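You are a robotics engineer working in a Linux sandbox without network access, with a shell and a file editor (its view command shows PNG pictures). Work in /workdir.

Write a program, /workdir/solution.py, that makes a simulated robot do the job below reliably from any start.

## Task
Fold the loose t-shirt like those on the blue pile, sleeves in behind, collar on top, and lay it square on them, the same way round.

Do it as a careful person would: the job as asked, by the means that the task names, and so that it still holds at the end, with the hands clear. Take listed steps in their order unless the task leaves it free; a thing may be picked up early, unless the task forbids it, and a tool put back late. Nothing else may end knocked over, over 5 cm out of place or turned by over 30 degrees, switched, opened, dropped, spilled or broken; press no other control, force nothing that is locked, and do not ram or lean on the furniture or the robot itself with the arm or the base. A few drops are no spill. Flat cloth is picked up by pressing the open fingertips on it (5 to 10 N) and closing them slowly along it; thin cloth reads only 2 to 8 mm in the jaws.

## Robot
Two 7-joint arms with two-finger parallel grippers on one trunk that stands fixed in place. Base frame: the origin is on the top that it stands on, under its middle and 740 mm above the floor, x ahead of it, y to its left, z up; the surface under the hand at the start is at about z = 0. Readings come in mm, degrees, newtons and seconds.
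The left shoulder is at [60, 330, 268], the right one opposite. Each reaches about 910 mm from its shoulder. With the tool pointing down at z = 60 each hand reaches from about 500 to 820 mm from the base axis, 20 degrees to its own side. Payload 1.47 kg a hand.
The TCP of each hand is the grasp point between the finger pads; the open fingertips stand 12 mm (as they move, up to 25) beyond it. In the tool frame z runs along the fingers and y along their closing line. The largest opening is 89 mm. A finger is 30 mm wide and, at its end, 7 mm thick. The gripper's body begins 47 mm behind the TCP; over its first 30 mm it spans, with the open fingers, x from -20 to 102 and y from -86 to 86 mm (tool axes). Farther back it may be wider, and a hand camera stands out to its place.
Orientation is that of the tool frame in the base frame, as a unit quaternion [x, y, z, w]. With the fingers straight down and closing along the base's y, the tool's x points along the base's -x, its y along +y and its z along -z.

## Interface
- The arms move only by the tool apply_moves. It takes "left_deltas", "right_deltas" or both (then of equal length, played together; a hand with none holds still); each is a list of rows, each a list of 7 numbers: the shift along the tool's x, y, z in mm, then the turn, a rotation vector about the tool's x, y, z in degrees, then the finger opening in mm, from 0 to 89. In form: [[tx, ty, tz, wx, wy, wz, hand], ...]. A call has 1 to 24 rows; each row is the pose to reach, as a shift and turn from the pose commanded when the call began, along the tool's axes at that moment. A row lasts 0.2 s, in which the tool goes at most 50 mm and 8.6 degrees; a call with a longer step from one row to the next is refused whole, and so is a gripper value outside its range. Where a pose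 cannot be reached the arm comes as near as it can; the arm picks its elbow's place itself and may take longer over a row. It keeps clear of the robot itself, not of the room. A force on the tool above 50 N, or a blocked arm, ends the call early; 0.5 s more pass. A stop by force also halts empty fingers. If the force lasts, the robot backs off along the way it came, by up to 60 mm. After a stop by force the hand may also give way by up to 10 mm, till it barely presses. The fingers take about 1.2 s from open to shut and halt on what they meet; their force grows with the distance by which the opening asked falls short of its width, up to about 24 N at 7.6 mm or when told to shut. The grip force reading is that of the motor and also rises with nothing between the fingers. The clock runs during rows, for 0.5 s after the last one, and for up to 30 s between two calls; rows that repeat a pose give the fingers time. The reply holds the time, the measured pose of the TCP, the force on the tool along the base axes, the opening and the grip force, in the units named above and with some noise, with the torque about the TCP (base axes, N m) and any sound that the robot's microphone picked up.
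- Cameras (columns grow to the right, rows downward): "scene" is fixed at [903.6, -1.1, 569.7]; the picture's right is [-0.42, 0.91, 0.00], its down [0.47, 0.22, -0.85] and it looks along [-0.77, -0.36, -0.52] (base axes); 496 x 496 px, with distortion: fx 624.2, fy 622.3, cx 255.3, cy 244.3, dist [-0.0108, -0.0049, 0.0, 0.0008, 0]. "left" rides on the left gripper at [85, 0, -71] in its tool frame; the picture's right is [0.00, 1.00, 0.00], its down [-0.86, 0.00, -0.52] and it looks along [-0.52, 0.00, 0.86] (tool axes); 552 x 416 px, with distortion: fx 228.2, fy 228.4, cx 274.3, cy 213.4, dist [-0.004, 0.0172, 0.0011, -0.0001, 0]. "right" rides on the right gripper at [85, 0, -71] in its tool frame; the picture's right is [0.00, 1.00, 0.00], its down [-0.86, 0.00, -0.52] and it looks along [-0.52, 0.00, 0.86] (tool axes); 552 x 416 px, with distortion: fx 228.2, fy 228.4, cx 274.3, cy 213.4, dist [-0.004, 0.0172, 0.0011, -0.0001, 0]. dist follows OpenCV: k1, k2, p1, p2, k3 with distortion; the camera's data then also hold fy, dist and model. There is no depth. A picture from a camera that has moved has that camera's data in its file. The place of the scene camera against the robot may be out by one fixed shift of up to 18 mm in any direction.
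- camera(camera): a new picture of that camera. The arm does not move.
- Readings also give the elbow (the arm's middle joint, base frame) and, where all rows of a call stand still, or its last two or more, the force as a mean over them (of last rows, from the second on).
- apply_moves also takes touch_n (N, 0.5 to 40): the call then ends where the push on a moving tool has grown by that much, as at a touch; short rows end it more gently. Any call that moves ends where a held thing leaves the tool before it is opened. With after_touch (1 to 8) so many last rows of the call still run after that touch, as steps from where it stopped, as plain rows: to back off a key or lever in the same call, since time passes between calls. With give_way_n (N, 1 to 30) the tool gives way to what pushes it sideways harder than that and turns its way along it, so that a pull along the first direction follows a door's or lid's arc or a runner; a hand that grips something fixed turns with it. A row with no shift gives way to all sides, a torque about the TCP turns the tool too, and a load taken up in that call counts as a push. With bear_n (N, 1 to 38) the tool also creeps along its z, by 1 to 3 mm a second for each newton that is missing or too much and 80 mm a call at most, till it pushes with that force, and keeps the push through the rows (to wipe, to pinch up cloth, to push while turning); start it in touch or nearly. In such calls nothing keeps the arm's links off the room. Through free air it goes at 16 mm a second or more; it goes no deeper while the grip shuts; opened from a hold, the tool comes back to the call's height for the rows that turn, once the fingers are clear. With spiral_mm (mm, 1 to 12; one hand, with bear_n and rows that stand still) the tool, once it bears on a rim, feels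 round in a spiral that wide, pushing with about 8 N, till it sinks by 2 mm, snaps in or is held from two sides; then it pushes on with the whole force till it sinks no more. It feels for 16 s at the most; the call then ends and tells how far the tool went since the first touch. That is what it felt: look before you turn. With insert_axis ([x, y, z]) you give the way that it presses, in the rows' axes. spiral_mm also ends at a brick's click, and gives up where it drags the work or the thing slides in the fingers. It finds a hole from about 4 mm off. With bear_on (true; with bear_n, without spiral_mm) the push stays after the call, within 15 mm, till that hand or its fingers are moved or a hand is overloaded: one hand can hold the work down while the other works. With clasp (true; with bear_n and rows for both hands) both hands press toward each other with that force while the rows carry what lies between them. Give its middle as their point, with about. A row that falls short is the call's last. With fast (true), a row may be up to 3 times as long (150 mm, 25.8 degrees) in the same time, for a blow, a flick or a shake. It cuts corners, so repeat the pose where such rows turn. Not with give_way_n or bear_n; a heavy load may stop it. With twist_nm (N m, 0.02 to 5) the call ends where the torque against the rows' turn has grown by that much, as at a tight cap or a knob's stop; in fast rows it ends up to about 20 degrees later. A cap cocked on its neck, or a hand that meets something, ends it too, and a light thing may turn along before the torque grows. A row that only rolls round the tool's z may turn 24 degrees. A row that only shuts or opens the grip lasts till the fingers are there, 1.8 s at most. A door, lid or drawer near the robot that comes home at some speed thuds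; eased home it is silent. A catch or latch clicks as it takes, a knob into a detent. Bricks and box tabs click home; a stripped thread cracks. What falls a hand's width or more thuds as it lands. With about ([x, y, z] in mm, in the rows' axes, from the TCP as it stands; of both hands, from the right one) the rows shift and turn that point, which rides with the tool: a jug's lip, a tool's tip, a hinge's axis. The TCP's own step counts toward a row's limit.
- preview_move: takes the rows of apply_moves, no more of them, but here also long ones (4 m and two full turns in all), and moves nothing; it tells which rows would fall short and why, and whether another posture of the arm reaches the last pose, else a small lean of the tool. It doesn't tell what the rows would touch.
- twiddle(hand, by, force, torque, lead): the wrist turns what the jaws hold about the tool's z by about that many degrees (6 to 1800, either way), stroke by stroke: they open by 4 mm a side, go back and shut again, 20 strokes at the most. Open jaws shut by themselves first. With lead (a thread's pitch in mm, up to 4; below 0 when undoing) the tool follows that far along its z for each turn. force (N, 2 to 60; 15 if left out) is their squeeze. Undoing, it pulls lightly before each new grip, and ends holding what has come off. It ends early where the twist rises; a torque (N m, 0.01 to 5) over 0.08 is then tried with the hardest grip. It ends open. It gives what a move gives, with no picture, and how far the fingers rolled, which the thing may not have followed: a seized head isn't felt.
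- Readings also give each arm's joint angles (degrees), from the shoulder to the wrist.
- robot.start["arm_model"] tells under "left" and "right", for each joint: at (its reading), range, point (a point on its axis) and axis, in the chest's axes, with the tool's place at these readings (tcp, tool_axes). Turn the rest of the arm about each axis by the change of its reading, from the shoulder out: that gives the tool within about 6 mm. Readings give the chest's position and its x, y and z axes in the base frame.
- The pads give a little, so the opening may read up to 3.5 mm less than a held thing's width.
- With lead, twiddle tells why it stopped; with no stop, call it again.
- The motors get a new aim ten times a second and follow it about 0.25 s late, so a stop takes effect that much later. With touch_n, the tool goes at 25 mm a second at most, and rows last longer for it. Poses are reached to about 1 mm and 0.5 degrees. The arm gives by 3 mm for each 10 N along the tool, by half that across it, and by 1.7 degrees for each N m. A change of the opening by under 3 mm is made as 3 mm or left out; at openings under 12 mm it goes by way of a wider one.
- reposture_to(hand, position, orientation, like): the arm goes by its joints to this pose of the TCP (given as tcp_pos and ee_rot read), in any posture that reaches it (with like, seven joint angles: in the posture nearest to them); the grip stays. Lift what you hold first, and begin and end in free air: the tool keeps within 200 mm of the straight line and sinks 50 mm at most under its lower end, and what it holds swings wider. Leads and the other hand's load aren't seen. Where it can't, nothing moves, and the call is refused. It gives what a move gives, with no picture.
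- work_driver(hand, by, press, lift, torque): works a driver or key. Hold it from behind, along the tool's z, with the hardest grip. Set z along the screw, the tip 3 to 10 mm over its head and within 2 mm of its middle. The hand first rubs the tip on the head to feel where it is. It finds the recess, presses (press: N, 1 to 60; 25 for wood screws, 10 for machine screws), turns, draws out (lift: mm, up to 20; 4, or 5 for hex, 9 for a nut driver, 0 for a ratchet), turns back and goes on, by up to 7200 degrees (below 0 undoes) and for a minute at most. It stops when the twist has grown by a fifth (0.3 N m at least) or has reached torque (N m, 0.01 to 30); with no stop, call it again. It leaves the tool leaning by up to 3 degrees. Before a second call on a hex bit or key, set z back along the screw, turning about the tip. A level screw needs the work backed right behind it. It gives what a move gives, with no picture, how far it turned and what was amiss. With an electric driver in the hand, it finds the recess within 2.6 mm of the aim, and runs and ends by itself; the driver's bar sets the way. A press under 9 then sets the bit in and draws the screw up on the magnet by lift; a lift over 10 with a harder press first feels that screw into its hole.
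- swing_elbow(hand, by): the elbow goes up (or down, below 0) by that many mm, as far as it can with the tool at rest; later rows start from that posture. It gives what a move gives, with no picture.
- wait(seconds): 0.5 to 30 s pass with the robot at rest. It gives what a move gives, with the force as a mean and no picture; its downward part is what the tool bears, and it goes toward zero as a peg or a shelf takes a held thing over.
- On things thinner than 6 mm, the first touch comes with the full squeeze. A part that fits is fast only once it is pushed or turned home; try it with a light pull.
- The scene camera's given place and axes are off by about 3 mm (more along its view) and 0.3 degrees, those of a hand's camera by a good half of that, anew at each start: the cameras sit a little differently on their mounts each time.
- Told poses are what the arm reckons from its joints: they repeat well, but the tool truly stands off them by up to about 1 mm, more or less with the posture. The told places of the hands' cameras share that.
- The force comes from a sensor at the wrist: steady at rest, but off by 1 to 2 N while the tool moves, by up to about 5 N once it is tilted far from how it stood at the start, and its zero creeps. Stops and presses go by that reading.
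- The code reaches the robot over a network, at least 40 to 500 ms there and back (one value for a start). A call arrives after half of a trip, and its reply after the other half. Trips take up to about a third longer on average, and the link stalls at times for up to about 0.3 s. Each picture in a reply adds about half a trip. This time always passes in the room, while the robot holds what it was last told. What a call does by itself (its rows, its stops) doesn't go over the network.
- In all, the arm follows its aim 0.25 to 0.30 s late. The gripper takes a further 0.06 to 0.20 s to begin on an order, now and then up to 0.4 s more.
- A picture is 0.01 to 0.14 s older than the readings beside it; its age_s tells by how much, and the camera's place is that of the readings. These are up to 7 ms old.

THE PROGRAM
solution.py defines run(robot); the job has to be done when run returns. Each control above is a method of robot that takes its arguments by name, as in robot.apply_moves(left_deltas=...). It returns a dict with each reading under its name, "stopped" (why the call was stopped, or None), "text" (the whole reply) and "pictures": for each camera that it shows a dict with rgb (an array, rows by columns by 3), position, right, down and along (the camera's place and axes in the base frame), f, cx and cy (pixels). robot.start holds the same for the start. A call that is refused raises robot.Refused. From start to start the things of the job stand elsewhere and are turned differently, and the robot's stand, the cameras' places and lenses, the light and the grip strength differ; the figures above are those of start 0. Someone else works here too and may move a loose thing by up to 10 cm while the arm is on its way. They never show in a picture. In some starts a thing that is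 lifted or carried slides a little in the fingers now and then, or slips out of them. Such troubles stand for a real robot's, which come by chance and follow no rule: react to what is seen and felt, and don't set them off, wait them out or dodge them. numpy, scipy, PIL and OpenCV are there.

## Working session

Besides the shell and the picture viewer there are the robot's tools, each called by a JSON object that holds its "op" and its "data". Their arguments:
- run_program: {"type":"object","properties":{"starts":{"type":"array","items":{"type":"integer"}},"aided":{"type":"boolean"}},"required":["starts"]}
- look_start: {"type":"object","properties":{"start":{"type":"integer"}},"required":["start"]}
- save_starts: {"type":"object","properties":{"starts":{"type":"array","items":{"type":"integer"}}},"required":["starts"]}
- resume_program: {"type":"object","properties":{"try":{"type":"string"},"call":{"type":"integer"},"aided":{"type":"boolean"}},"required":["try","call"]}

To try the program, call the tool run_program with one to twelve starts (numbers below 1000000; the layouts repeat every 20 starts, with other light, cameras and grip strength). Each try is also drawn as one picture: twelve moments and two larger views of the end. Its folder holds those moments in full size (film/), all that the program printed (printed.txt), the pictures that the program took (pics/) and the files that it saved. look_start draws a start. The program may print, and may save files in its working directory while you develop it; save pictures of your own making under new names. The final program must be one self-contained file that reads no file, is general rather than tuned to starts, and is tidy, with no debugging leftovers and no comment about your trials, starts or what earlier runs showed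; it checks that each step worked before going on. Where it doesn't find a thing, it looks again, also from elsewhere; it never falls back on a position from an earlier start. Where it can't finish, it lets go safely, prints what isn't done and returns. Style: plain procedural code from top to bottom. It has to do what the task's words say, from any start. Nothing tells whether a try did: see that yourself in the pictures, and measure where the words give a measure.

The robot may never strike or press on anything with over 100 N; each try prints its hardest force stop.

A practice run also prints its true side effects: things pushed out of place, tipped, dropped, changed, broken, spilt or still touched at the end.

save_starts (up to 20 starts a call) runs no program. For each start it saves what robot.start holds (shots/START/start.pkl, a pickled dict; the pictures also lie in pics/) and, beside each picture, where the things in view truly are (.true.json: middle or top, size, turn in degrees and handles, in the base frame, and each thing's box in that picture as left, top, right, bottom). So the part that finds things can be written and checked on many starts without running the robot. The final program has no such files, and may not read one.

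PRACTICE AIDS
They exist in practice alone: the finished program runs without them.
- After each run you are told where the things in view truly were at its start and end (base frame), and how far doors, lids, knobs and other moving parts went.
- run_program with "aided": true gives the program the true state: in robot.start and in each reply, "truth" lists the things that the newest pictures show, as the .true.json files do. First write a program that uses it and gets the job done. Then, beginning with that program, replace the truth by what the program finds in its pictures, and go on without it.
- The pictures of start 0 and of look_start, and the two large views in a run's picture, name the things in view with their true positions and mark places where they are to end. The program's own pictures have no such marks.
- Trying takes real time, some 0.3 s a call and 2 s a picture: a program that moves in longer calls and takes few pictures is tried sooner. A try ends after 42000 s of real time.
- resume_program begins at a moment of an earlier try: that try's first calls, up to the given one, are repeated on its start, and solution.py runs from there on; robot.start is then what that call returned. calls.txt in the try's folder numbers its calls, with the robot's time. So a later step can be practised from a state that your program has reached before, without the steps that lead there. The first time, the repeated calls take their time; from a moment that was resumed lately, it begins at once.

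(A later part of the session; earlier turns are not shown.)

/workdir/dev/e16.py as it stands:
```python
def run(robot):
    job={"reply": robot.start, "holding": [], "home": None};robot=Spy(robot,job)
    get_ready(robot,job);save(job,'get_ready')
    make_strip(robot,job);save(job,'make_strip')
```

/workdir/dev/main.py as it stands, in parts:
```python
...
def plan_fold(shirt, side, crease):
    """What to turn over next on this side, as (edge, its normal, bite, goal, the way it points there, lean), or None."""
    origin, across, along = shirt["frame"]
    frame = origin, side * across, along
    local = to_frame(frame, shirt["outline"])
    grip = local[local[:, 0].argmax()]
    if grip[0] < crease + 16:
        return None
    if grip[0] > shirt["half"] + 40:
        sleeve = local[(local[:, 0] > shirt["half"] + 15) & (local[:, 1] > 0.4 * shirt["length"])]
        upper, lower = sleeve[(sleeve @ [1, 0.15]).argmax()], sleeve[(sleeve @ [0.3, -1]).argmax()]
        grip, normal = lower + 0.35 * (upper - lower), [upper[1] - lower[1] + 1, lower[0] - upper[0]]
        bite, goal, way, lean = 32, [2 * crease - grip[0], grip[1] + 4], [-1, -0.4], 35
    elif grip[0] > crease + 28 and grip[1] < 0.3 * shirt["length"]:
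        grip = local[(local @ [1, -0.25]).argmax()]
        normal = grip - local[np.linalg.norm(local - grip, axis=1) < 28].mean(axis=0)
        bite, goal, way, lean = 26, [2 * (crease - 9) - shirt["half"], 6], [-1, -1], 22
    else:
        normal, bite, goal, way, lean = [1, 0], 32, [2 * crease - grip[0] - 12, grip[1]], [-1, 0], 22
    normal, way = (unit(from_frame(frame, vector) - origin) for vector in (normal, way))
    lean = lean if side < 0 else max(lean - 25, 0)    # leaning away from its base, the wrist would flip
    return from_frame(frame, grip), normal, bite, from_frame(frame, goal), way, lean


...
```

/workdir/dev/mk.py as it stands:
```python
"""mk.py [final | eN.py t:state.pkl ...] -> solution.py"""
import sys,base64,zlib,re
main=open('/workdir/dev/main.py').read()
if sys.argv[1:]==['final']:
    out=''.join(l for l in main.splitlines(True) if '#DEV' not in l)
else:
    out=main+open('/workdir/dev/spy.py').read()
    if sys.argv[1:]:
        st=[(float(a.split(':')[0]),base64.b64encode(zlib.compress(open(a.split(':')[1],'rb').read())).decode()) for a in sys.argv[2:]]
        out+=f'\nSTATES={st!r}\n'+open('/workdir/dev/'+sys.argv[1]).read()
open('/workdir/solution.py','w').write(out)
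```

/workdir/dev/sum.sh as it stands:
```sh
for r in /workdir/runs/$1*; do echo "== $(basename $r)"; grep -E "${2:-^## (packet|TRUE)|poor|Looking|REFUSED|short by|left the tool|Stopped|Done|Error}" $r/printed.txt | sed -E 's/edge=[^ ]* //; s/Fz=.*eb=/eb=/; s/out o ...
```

```bash
cd /workdir; cat dev/spy.py; sh dev/sum.sh 032 '^## |Looking|Stopped' | head -120
```

```text
import time, pickle, sys
AA=np.array([1,-1,0])/2**.5; BB=np.array([1,1,0])/2**.5
def T(a,b,z=0): return a*AA+b*BB+z*UP
np.set_printoptions(precision=1,suppress=True,linewidth=200)
class Spy:
    def __init__(s,robot,job): s.r=robot; s.job=job; job['calls']=job.get('calls',0); s.Refused=robot.Refused; s.start=robot.start
    def __getattr__(s,n):
        f=getattr(s.r,n)
        def g(**k):
            r=f(**k); s.job['calls']+=1
            if r.get('truth'): s.job['truth']={**s.job.get('truth',{}),**{(t['name'],t['centre'][2]>20 and 'folded' in t['name']):t for t in r['truth']}}
            return r
        return g
def trace(job,hands):
    r=job['reply'];f=sys._getframe(1);names=[]
    while f and f.f_code.co_name not in('run',):
        if f.f_code.co_name not in('move','move_hands','carry'): names.append(f.f_code.co_name)
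        f=f.f_back
    for h in hands:
        p=pose_now(job,h)[0];e=np.array(r[h+'_elbow'])
        odd=[l for l in r['text'].split('\n') if ':' not in l[:28] and 'joints allow' not in l and l.strip()]
        print(f"{job.get('calls',0):3d} {(names or ['run'])[0][:13]:13s} t={r['t']:.1f} {h[0]} ({p@AA:.0f},{p@BB:.0f},{p[2]:.1f}) Fz={r[h+'_contact_force'][2]} w={r[h+'_gripper_width']} gf={r[h+'_grip_force']} q={[round(x) for x in r[h+'_joint angles']]} eb={e@BB:.0f} {(r['stopped'] or '')[:70]} {'' if r['stopped'] else ' | '.join(odd)[:130]}",flush=True)
def describe(job,err):
    shirt=job['shirt'];o,u,v=shirt['frame'];L=to_frame(shirt['frame'],shirt['outline'])
    prof=[]
    for y in range(15,440,50):
        s=L[np.abs(L[:,1]-y)<1.5,0]
        if len(s): prof.append(f"{y}:{s.min():.0f}/{s.max():.0f}")
    t=job.get('truth',{}).get(('blue t-shirt',False))
    print(f"## o=({o@AA:.0f},{o@BB:.0f}) hd={heading(v):.1f} fit={err:.1f} v={L[:,1].min():.0f}..{L[:,1].max():.0f} top={t and t['top_z']}",' '.join(prof),flush=True)
def describe_pile(job,p):
    if not p: print('## packet None'); return
    o,u,v=p['frame'];s=f"## packet ({o@AA:.1f},{o@BB:.1f}) hd={heading(v):.1f} {p['width']:.0f}x{p['length']:.0f} fill={p['fill']:.2f} top={p.get('top')} edge={heading(job['table_edge'][0]):.1f},{job['table_edge'][1]:.1f}"
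    t=job.get('truth',{}).get(('folded blue t-shirt',True))
    if t: s+=f" true pile ({np.array(t['centre'])@AA:.1f},{np.array(t['centre'])@BB:.1f}) hd={t['yaw']-90}"
    print(s,flush=True)
def save(job,name):
    pickle.dump({k:v for k,v in job.items() if k!='reply'},open(f'state_{name}.pkl','wb')); print('SAVED',name,'call',job['calls'],'t',job['reply']['t'])
def tell(job,tag=''):
    t=job.get('truth',{}).get(('blue t-shirt',False));p=job.get('truth',{}).get(('folded blue t-shirt',True))
    if t and p:
        pile=make_frame(np.array(p['centre']),p['yaw']-90)
        f=lambda P:[tuple(int(round(x)) for x in (*to_frame(pile,np.array(p)),p[2])) for p in P]
        print('## TRUE',tag,'top',t['top_z'],'c',f([t['centre']]),'corners',f(t['corners']),'own',f(t['own_corners']),'neck',f([t['neck']]),flush=True)
def finale(robot,job):
    pile=job['pile']['frame'];o,u,v=pile;yaw=heading(v)+90
    move(robot,job,'right',[(from_frame(pile,[200,90],180),yaw,-20*u,89),(from_frame(pile,[175,10],72),yaw,-42*u,89)])
    take_picture(robot,'right');tell(job)
    move(robot,job,'right',[(from_frame(pile,[200,90],180),yaw,-20*u,89),(T(600,100,300),yaw,UPRIGHT,89)])
    take_picture(robot,'scene')
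def restore(robot,states):
    import base64,zlib
    t=robot.start['t']
    job=pickle.loads(zlib.decompress(base64.b64decode(min(states,key=lambda s:abs(s[0]-t))[1]))); job['reply']=robot.start
    return job
== 032_start100
## o=(635,-166) hd=53.0 fit=0.0 v=-1..446 top=8.0 15:-162/164 65:-163/164 115:-164/163 165:-164/164 215:-163/164 265:-216/215 315:-247/246 365:-218/219 415:-118/120
## packet (183.2,54.1) hd=46.9 176x219 fill=0.93 top=32.0 true pile (183.8,50.9) hd=46.0
## o=(636,-166) hd=53.0 fit=0.7 v=0..445 top=8.0 15:-162/163 65:-162/164 115:-163/164 165:-163/163 215:-163/163 265:-216/213 315:-246/245 365:-218/218 415:-118/119
## o=(637,-166) hd=52.3 fit=0.6 v=-7..444 top=25.0 15:-161/105 65:-162/100 115:-163/94 165:-163/92 215:-163/89 265:-216/86 315:-248/85 365:-215/84 415:-118/83
## o=(637,-166) hd=52.5 fit=0.7 v=-13..441 top=33.0 15:-109/104 65:-105/100 115:-103/94 165:-97/92 215:-93/90 265:-91/88 315:-87/85 365:-93/84 415:-82/84
## o=(621,-174) hd=49.9 fit=0.8 v=-8..442 top=35.0 15:-110/103 65:-107/100 115:-104/95 165:-98/93 215:-95/91 265:-92/88 315:-88/86 365:-93/84 415:-83/83
## o=(607,-181) hd=47.7 fit=0.5 v=-8..441 top=35.0 15:-90/102 65:-92/100 115:-95/96 165:-96/92 215:-94/91 265:-92/87 315:-87/85 365:-93/83 415:-82/83
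## o=(610,-177) hd=47.1 fit=1.6 v=-4..440 top=27.0 15:-102/104 65:-104/102 115:-104/96 165:-101/93 215:-96/92 265:-93/89 315:-89/88 365:-95/85 415:-81/81
== 032_start106
## o=(587,-196) hd=30.5 fit=0.0 v=-1..450 top=8.0 15:-165/164 65:-165/164 115:-166/164 165:-165/165 215:-165/165 265:-214/216 315:-246/248 365:-227/225 415:-130/128
## packet (204.2,110.3) hd=63.1 176x219 fill=0.93 top=35.0 true pile (202.2,108.9) hd=62.0
## o=(587,-196) hd=30.5 fit=0.7 v=0..449 top=8.0 15:-165/163 65:-165/164 115:-165/164 165:-165/164 215:-165/164 265:-213/215 315:-245/247 365:-225/223 415:-130/127
## o=(588,-196) hd=30.2 fit=0.5 v=-13..448 top=26.0 15:-165/108 65:-165/106 115:-166/103 165:-165/97 215:-165/93 265:-214/90 315:-244/88 365:-224/87 415:-128/88
## o=(588,-196) hd=30.3 fit=0.6 v=-14..447 top=31.0 15:-110/108 65:-107/105 115:-105/103 165:-98/98 215:-94/93 265:-92/91 315:-91/88 365:-88/88 415:-82/88
## o=(628,-195) hd=31.3 fit=2.4 v=-14..443 top=31.0 15:-115/104 65:-111/104 115:-106/105 165:-97/101 215:-91/97 265:-90/94 315:-92/90 365:-90/86 415:-86/87
## o=(622,-196) hd=30.5 fit=1.2 v=-15..445 top=31.0 15:-102/105 65:-102/105 115:-103/104 165:-97/100 215:-93/96 265:-92/93 315:-92/89 365:-90/86 415:-85/88
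## o=(627,-190) hd=30.3 fit=1.4 v=-12..445 top=24.0 15:-105/108 65:-104/107 115:-104/105 165:-100/102 215:-94/97 265:-93/94 315:-93/91 365:-91/89 415:-87/85
== 032_start109
## o=(591,-167) hd=38.5 fit=0.0 v=-1..448 top=8.0 15:-164/165 65:-164/165 115:-164/165 165:-164/165 215:-165/165 265:-216/215 315:-248/246 365:-221/224 415:-126/126
## packet (210.2,92.8) hd=33.4 177x217 fill=0.93 top=36.0 true pile (209.3,86.3) hd=33.0
## o=(591,-166) hd=38.5 fit=0.5 v=-0..448 top=8.0 15:-163/165 65:-163/164 115:-164/164 165:-164/164 215:-164/164 265:-216/214 315:-247/245 365:-221/223 415:-124/126
## o=(593,-166) hd=37.8 fit=0.7 v=-11..447 top=23.0 15:-163/99 65:-164/96 115:-164/92 165:-164/90 215:-165/89 265:-215/85 315:-247/85 365:-220/86 415:-125/86
## o=(594,-166) hd=37.9 fit=0.6 v=-13..446 top=28.0 15:-115/98 65:-111/96 115:-108/92 165:-105/90 215:-103/90 265:-99/86 315:-99/86 365:-97/86 415:-93/85
## o=(635,-161) hd=39.9 fit=2.5 v=-12..445 top=28.0 15:-123/94 65:-118/94 115:-110/94 165:-104/93 215:-99/92 265:-97/90 315:-98/87 365:-97/85 415:-95/82
## o=(631,-161) hd=39.1 fit=0.9 v=-12..445 top=32.0 15:-69/95 65:-85/95 115:-100/94 165:-102/92 215:-101/92 265:-99/88 315:-98/86 365:-97/85 415:-95/83
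## o=(633,-156) hd=37.9 fit=1.8 v=-10..444 top=25.0 15:-87/99 65:-96/97 115:-104/96 165:-105/93 215:-104/92 265:-102/89 315:-100/88 365:-99/88 415:-96/87
== 032_start112
## o=(615,-210) hd=38.0 fit=0.0 v=-1..447 top=8.0 15:-163/164 65:-164/164 115:-164/164 165:-164/164 215:-164/164 265:-215/215 315:-246/246 365:-220/221 415:-123/122
## packet (191.0,153.7) hd=53.0 176x219 fill=0.93 top=32.0 true pile (189.5,155.6) hd=52.0
## o=(615,-210) hd=38.1 fit=0.7 v=1..447 top=8.0 15:-163/163 65:-163/163 115:-163/163 165:-163/164 215:-163/164 265:-213/215 315:-244/246 365:-220/219 415:-120/122
## o=(617,-210) hd=37.9 fit=0.6 v=-13..446 top=33.0 15:-164/111 65:-163/107 115:-164/105 165:-163/103 215:-164/98 265:-214/94 315:-245/93 365:-217/93 415:-120/89
## o=(616,-209) hd=37.8 fit=0.7 v=-13..445 top=34.0 15:-123/111 65:-126/107 115:-96/105 165:-94/103 215:-92/99 265:-89/95 315:-87/94 365:-84/92 415:-78/87
## o=(663,-207) hd=39.7 fit=2.3 v=-13..444 top=34.0 15:-108/107 65:-141/107 115:-98/106 165:-92/106 215:-89/102 265:-87/98 315:-86/95 365:-85/91 415:-81/85
## o=(671,-211) hd=41.2 fit=2.2 v=-13..446 top=34.0 15:-83/111 65:-85/107 115:-87/104 165:-88/104 215:-88/100 265:-88/96 315:-88/94 365:-83/92 415:-78/88
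## o=(675,-204) hd=40.3 fit=2.1 v=-11..443 top=36.0 15:-92/112 65:-92/111 115:-94/107 165:-93/104 215:-93/101 265:-91/96 315:-89/97 365:-84/95 415:-79/91
== 032_start115
## o=(649,-146) hd=53.5 fit=0.0 v=-1..445 top=8.0 15:-164/162 65:-164/163 115:-164/163 165:-164/163 215:-164/163 265:-215/217 315:-246/248 365:-218/216 415:-119/119
## packet (200.6,78.9) hd=44.9 175x218 fill=0.93 top=34.0 true pile (198.7,78.5) hd=44.0
## o=(649,-145) hd=53.5 fit=0.6 v=-0..445 top=8.0 15:-163/161 65:-164/162 115:-164/163 165:-163/163 215:-164/163 265:-215/215 315:-246/246 365:-217/215 415:-118/117
## o=(650,-146) hd=53.1 fit=0.6 v=-11..444 top=37.0 15:-163/105 65:-163/102 115:-163/100 165:-164/95 215:-164/91 265:-215/89 315:-245/88 365:-216/86 415:-118/79
## o=(651,-146) hd=53.2 fit=0.6 v=-13..443 top=37.0 15:-102/104 65:-99/102 115:-97/100 165:-94/95 215:-93/91 265:-90/90 315:-87/89 365:-90/86 415:-83/79
## o=(652,-140) hd=51.7 fit=1.8 v=-9..442 top=31.0 15:-105/106 65:-104/103 115:-98/102 165:-95/98 215:-94/92 265:-92/90 315:-89/90 365:-97/88 415:-80/78
== 032_start53
## o=(586,-231) hd=37.0 fit=0.0 v=-1..451 top=8.0 15:-165/166 65:-166/166 115:-166/166 165:-166/166 215:-166/166 265:-215/215 315:-247/247 365:-226/228 415:-131/134
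## packet (188.9,59.8) hd=44.7 177x218 fill=0.93 top=35.0 true pile (189.5,58.0) hd=44.0
## o=(586,-230) hd=37.2 fit=0.8 v=1..451 top=8.0 15:-165/165 65:-165/165 115:-165/166 165:-165/165 215:-165/165 265:-213/215 315:-245/246 365:-226/226 415:-131/132
## o=(587,-230) hd=37.0 fit=0.6 v=-12..451 top=24.0 15:-165/111 65:-165/109 115:-165/105 165:-165/103 215:-165/98 265:-212/95 315:-245/96 365:-224/95 415:-131/96
## o=(588,-230) hd=36.9 fit=0.5 v=-12..448 top=29.0 15:-112/111 65:-107/108 115:-105/106 165:-100/104 215:-95/99 265:-93/96 315:-92/96 365:-88/95 415:-83/96
## o=(629,-236) hd=37.9 fit=2.3 v=-13..448 top=29.0 15:-119/107 65:-111/107 115:-106/107 165:-99/106 215:-92/102 265:-91/98 315:-93/97 365:-91/94 415:-87/92
## o=(624,-237) hd=36.9 fit=1.0 v=-14..449 top=29.0 15:-107/108 65:-108/107 115:-106/106 165:-100/105 215:-94/101 265:-93/98 315:-93/97 365:-90/94 415:-86/93
## o=(630,-232) hd=36.9 fit=1.2 v=-11..446 top=25.0 15:-112/110 65:-107/108 115:-106/107 165:-104/106 215:-98/102 265:-95/98 315:-95/97 365:-92/98 415:-87/96
```

```bash
cd /workdir; sed -i 's/\[2 \* crease - grip\[0\], grip\[1\] + 4\]/[2 * crease - grip[0], grip[1] + 19]/' dev/main.py; grep -n "grip\[1\] + " dev/main.py; python3 dev/mk.py e16.py; sh dev/sum.sh 024 '^## o' | cut -c1-170 | head -80
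```

```text
587:        bite, goal, way, lean = 32, [2 * crease - grip[0], grip[1] + 19], [-1, -0.4], 35
== 024_start41
## o=(590,-198) hd=34.0 fit=0.0 v=-2..450 top=8.0 15:-165/166 65:-165/166 115:-165/166 165:-165/165 215:-166/166 265:-217/216 315:-248/246 365:-224/225 415:-130/130
## o=(590,-197) hd=34.1 fit=0.7 v=-0..449 top=8.0 15:-164/165 65:-164/165 115:-165/165 165:-164/165 215:-165/165 265:-215/215 315:-246/246 365:-223/225 415:-127/129
## o=(592,-197) hd=34.0 fit=0.6 v=-3..448 top=30.0 15:-163/112 65:-164/103 115:-165/93 165:-165/92 215:-166/92 265:-215/93 315:-247/97 365:-222/100 415:-127/101
## o=(593,-198) hd=34.1 fit=0.4 v=-0..448 top=29.0 15:-163/94 65:-164/95 115:-165/95 165:-165/94 215:-166/93 265:-215/94 315:-246/97 365:-222/101 415:-127/101
## o=(592,-198) hd=34.1 fit=0.7 v=3..446 top=29.0 15:-103/93 65:-147/95 115:-115/95 165:-93/94 215:-93/94 265:-93/95 315:-96/97 365:-97/100 415:-96/100
## o=(654,-178) hd=37.1 fit=2.6 v=4..445 top=29.0 15:-85/87 65:-157/92 115:-125/94 165:-93/97 215:-91/98 265:-91/98 315:-96/99 365:-99/99 415:-98/97
## o=(658,-181) hd=37.7 fit=1.5 v=3..447 top=29.0 15:-97/91 65:-97/94 115:-96/95 165:-94/95 215:-94/96 265:-93/96 315:-96/98 365:-98/100 415:-98/99
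## o=(664,-179) hd=37.3 fit=0.9 v=4..445 top=26.0 15:-96/93 65:-96/95 115:-96/95 165:-95/95 215:-95/95 265:-95/94 315:-98/98 365:-98/101 415:-98/102
## o=(481,-98) hd=42.7 fit=0.7 v=2..429 top=27.0 15:-97/92 65:-96/95 115:-96/96 165:-94/96 215:-94/95 265:-95/94 315:-98/98 365:-98/100 415:-96/100
## o=(483,-98) hd=42.9 fit=0.5 v=213..429 top=39.0 215:-32/90 265:-95/98 315:-99/100 365:-98/98 415:-99/99
## o=(500,-94) hd=45.4 fit=1.2 v=216..423 top=28.0 215:-5/54 265:-95/97 315:-99/100 365:-100/101 415:-98/99
== 024_start45
## o=(585,-199) hd=41.5 fit=0.0 v=-2..447 top=8.0 15:-164/165 65:-164/165 115:-164/165 165:-164/165 215:-164/164 265:-216/216 315:-248/247 365:-222/223 415:-124/125
## o=(586,-199) hd=41.5 fit=0.7 v=0..447 top=8.0 15:-163/165 65:-163/164 115:-163/164 165:-163/164 215:-164/164 265:-215/214 315:-247/245 365:-220/222 415:-123/123
## o=(587,-198) hd=41.6 fit=0.4 v=-3..446 top=30.0 15:-162/117 65:-163/113 115:-163/92 165:-164/92 215:-164/91 265:-216/90 315:-247/91 365:-220/95 415:-122/90
## o=(587,-198) hd=41.4 fit=0.4 v=-0..446 top=26.0 15:-162/93 65:-163/92 115:-163/93 165:-164/92 215:-165/91 265:-215/90 315:-247/91 365:-220/95 415:-122/91
## o=(586,-198) hd=41.4 fit=0.6 v=2..444 top=31.0 15:-112/92 65:-138/93 115:-102/93 165:-92/92 215:-92/92 265:-91/91 315:-92/92 365:-95/94 415:-92/90
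## o=(664,-177) hd=43.4 fit=1.6 v=3..442 top=30.0 15:-102/88 65:-149/91 115:-110/92 165:-94/93 215:-92/94 265:-92/93 315:-94/92 365:-97/94 415:-94/87
## o=(666,-180) hd=43.9 fit=0.9 v=3..443 top=30.0 15:-95/91 65:-95/91 115:-94/91 165:-93/92 215:-93/93 265:-92/93 315:-93/92 365:-95/94 415:-94/90
## o=(668,-176) hd=43.2 fit=1.0 v=3..441 top=25.0 15:-97/90 65:-97/91 115:-95/93 165:-94/93 215:-92/93 265:-92/92 315:-94/94 365:-97/95 415:-96/85
## o=(484,-100) hd=43.5 fit=0.8 v=4..429 top=25.0 15:-95/91 65:-97/92 115:-95/93 165:-94/93 215:-94/93 265:-92/91 315:-94/93 365:-95/96 415:-95/84
## o=(491,-101) hd=44.3 fit=0.8 v=213..428 top=36.0 215:-85/89 265:-94/95 315:-95/96 365:-96/96 415:-95/84
## o=(507,-99) hd=46.2 fit=0.8 v=213..427 top=30.0 215:-67/86 265:-94/94 315:-94/96 365:-96/97 415:-97/86
== 024_start47
## o=(648,-157) hd=47.5 fit=0.0 v=-1..444 top=8.0 15:-163/163 65:-164/163 115:-163/163 165:-163/163 215:-163/163 265:-215/215 315:-246/247 365:-215/215 415:-114/115
## o=(649,-157) hd=47.5 fit=0.7 v=0..444 top=8.0 15:-163/162 65:-162/162 115:-162/163 165:-162/163 215:-163/162 265:-214/214 315:-245/246 365:-214/214 415:-115/113
## o=(651,-156) hd=47.0 fit=0.6 v=-3..443 top=31.0 15:-162/117 65:-163/111 115:-163/90 165:-163/90 215:-162/90 265:-213/89 315:-245/90 365:-211/93 415:-114/91
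## o=(651,-155) hd=47.1 fit=0.3 v=1..442 top=25.0 15:-161/92 65:-163/93 115:-163/91 165:-163/90 215:-164/90 265:-214/89 315:-246/91 365:-212/93 415:-113/91
## o=(651,-155) hd=46.9 fit=1.0 v=0..441 top=32.0 15:-108/89 65:-142/92 115:-104/91 165:-87/91 215:-87/92 265:-89/90 315:-91/91 365:-93/92 415:-91/90
## o=(650,-155) hd=46.9 fit=0.4 v=-1..440 top=32.0 15:-93/90 65:-93/92 115:-92/91 165:-88/91 215:-88/91 265:-88/90 315:-90/92 365:-93/92 415:-90/89
## o=(654,-151) hd=46.0 fit=0.8 v=1..440 top=24.0 15:-94/90 65:-93/93 115:-93/93 165:-92/91 215:-92/92 265:-91/90 315:-91/93 365:-93/93 415:-88/89
## o=(485,-97) hd=42.7 fit=0.5 v=0..427 top=24.0 15:-93/91 65:-94/93 115:-93/93 165:-93/92 215:-92/92 265:-91/90 315:-91/92 365:-93/93 415:-88/88
## o=(484,-97) hd=42.6 fit=1.0 v=213..427 top=34.0 215:-54/80 265:-92/93 315:-94/93 365:-94/93 415:-92/90
## o=(502,-95) hd=44.9 fit=1.1 v=215..422 top=28.0 215:-78/16 265:-92/91 315:-94/93 365:-95/95 415:-87/92
== 024_start51
## o=(599,-189) hd=48.5 fit=0.0 v=-1..449 top=8.0 15:-165/165 65:-164/164 115:-165/165 165:-165/165 215:-165/165 265:-216/216 315:-247/247 365:-225/225 415:-127/129
## o=(599,-189) hd=48.5 fit=0.6 v=0..448 top=8.0 15:-164/164 65:-164/164 115:-165/164 165:-164/165 215:-165/164 265:-214/215 315:-246/245 365:-223/223 415:-126/126
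## o=(601,-188) hd=48.3 fit=0.7 v=-2..447 top=30.0 15:-163/112 65:-164/102 115:-164/91 165:-165/89 215:-165/89 265:-215/89 315:-246/92 365:-223/97 415:-126/98
## o=(604,-188) hd=48.9 fit=0.5 v=-1..447 top=24.0 15:-163/93 65:-163/92 115:-164/92 165:-165/91 215:-165/91 265:-214/90 315:-246/93 365:-223/97 415:-126/98
## o=(603,-188) hd=48.7 fit=1.2 v=3..445 top=27.0 15:-96/91 65:-143/92 115:-105/92 165:-83/91 215:-84/92 265:-87/91 315:-90/93 365:-93/96 415:-93/96
## o=(670,-171) hd=50.2 fit=1.5 v=3..445 top=25.0 15:-89/87 65:-151/90 115:-112/93 165:-84/93 215:-83/94 265:-87/93 315:-90/94 365:-94/95 415:-95/94
## o=(671,-172) hd=50.4 fit=0.6 v=2..446 top=27.0 15:-94/88 65:-93/90 115:-89/92 165:-86/93 215:-85/94 265:-87/93 315:-89/94 365:-94/95 415:-94/94
## o=(676,-166) hd=49.7 fit=1.3 v=3..443 top=23.0 15:-92/90 65:-93/91 115:-91/93 165:-91/93 215:-91/93 265:-89/91 315:-90/94 365:-93/98 415:-93/97
## o=(484,-100) hd=43.3 fit=1.2 v=-0..432 top=23.0 15:-91/93 65:-94/93 115:-93/94 165:-92/92 215:-92/92 265:-91/91 315:-91/94 365:-92/99 415:-91/98
## o=(494,-100) hd=44.8 fit=0.7 v=220..430 top=31.0 265:-92/95 315:-91/98 365:-92/98 415:-91/98
## o=(511,-100) hd=46.6 fit=0.9 v=218..432 top=28.0 265:-91/94 315:-90/98 365:-92/98 415:-91/98
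== 024_start53
## o=(586,-231) hd=37.0 fit=0.0 v=-1..451 top=8.0 15:-165/166 65:-165/166 115:-166/166 165:-166/166 215:-166/166 265:-215/215 315:-248/247 365:-227/228 415:-133/134
## o=(585,-230) hd=37.0 fit=0.7 v=0..451 top=8.0 15:-165/165 65:-164/165 115:-165/165 165:-165/165 215:-165/165 265:-214/214 315:-247/245 365:-225/227 415:-130/132
## o=(587,-230) hd=36.8 fit=0.7 v=-7..449 top=20.0 15:-165/103 65:-165/99 115:-165/95 165:-165/93 215:-165/92 265:-214/92 315:-247/94 365:-224/97 415:-130/99
## o=(587,-230) hd=37.0 fit=0.7 v=-11..448 top=34.0 15:-99/102 65:-97/99 115:-96/96 165:-94/94 215:-93/93 265:-90/93 315:-88/95 365:-91/96 415:-84/97
## o=(591,-228) hd=35.8 fit=1.5 v=-4..447 top=30.0 15:-103/103 65:-102/100 115:-97/97 165:-95/97 215:-94/95 265:-93/93 315:-90/95 365:-94/98 415:-82/98
## o=(485,-102) hd=42.2 fit=0.7 v=-4..429 top=30.0 15:-103/103 65:-103/101 115:-99/98 165:-96/97 215:-93/96 265:-92/94 315:-89/96 365:-96/98 415:-81/97
## o=(488,-103) hd=43.0 fit=1.5 v=211..429 top=37.0 215:-89/89 265:-90/102 315:-92/102 365:-99/102 415:-83/94
## o=(503,-101) hd=45.2 fit=1.0 v=212..424 top=33.0 215:-83/79 265:-90/101 315:-93/101 365:-99/104 415:-85/95
== 024_start58
## o=(621,-175) hd=47.0 fit=0.0 v=-1..449 top=8.0 15:-165/164 65:-165/165 115:-165/164 165:-165/165 215:-165/165 265:-215/215 315:-246/246 365:-225/224 415:-128/129
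## o=(621,-175) hd=47.0 fit=0.6 v=1..448 top=8.0 15:-164/164 65:-164/164 115:-164/164 165:-164/164 215:-165/164 265:-214/214 315:-245/246 365:-222/223 415:-128/126
## o=(624,-174) hd=46.9 fit=0.6 v=-2..448 top=31.0 15:-163/115 65:-164/115 115:-164/90 165:-165/88 215:-165/87 265:-213/86 315:-245/88 365:-221/88 415:-126/91
## o=(623,-174) hd=46.8 fit=0.2 v=1..448 top=31.0 15:-163/87 65:-164/89 115:-164/89 165:-164/89 215:-165/89 265:-213/87 315:-245/88 365:-221/88 415:-126/91
## o=(623,-174) hd=46.9 fit=0.6 v=1..446 top=31.0 15:-121/87 65:-127/88 115:-95/89 165:-95/90 215:-94/89 265:-93/88 315:-93/89 365:-94/88 415:-91/92
## o=(664,-166) hd=49.5 fit=1.9 v=1..443 top=31.0 15:-120/81 65:-144/86 115:-98/89 165:-95/92 215:-92/92 265:-92/90 315:-94/90 365:-95/87 415:-92/91
## o=(670,-167) hd=50.6 fit=1.4 v=0..445 top=31.0 15:-97/85 65:-97/87 115:-95/89 165:-95/89 215:-94/91 265:-94/90 315:-93/90 365:-94/88 415:-91/92
## o=(672,-161) hd=49.4 fit=0.9 v=1..445 top=30.0 15:-98/87 65:-98/89 115:-97/90 165:-96/90 215:-94/90 265:-93/89 315:-94/91 365:-93/92 415:-91/92
## o=(489,-104) hd=43.6 fit=0.6 v=1..431 top=30.0 15:-97/89 65:-98/89 115:-97/90 165:-96/91 215:-95/91 265:-94/89 315:-95/91 365:-93/92 415:-90/90
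## o=(489,-104) hd=43.4 fit=0.8 v=217..431 top=34.0 265:-97/93 315:-96/93 365:-94/92 415:-93/95
## o=(509,-106) hd=46.4 fit=1.2 v=217..433 top=30.0 265:-96/90 315:-95/92 365:-94/92 415:-93/96
```

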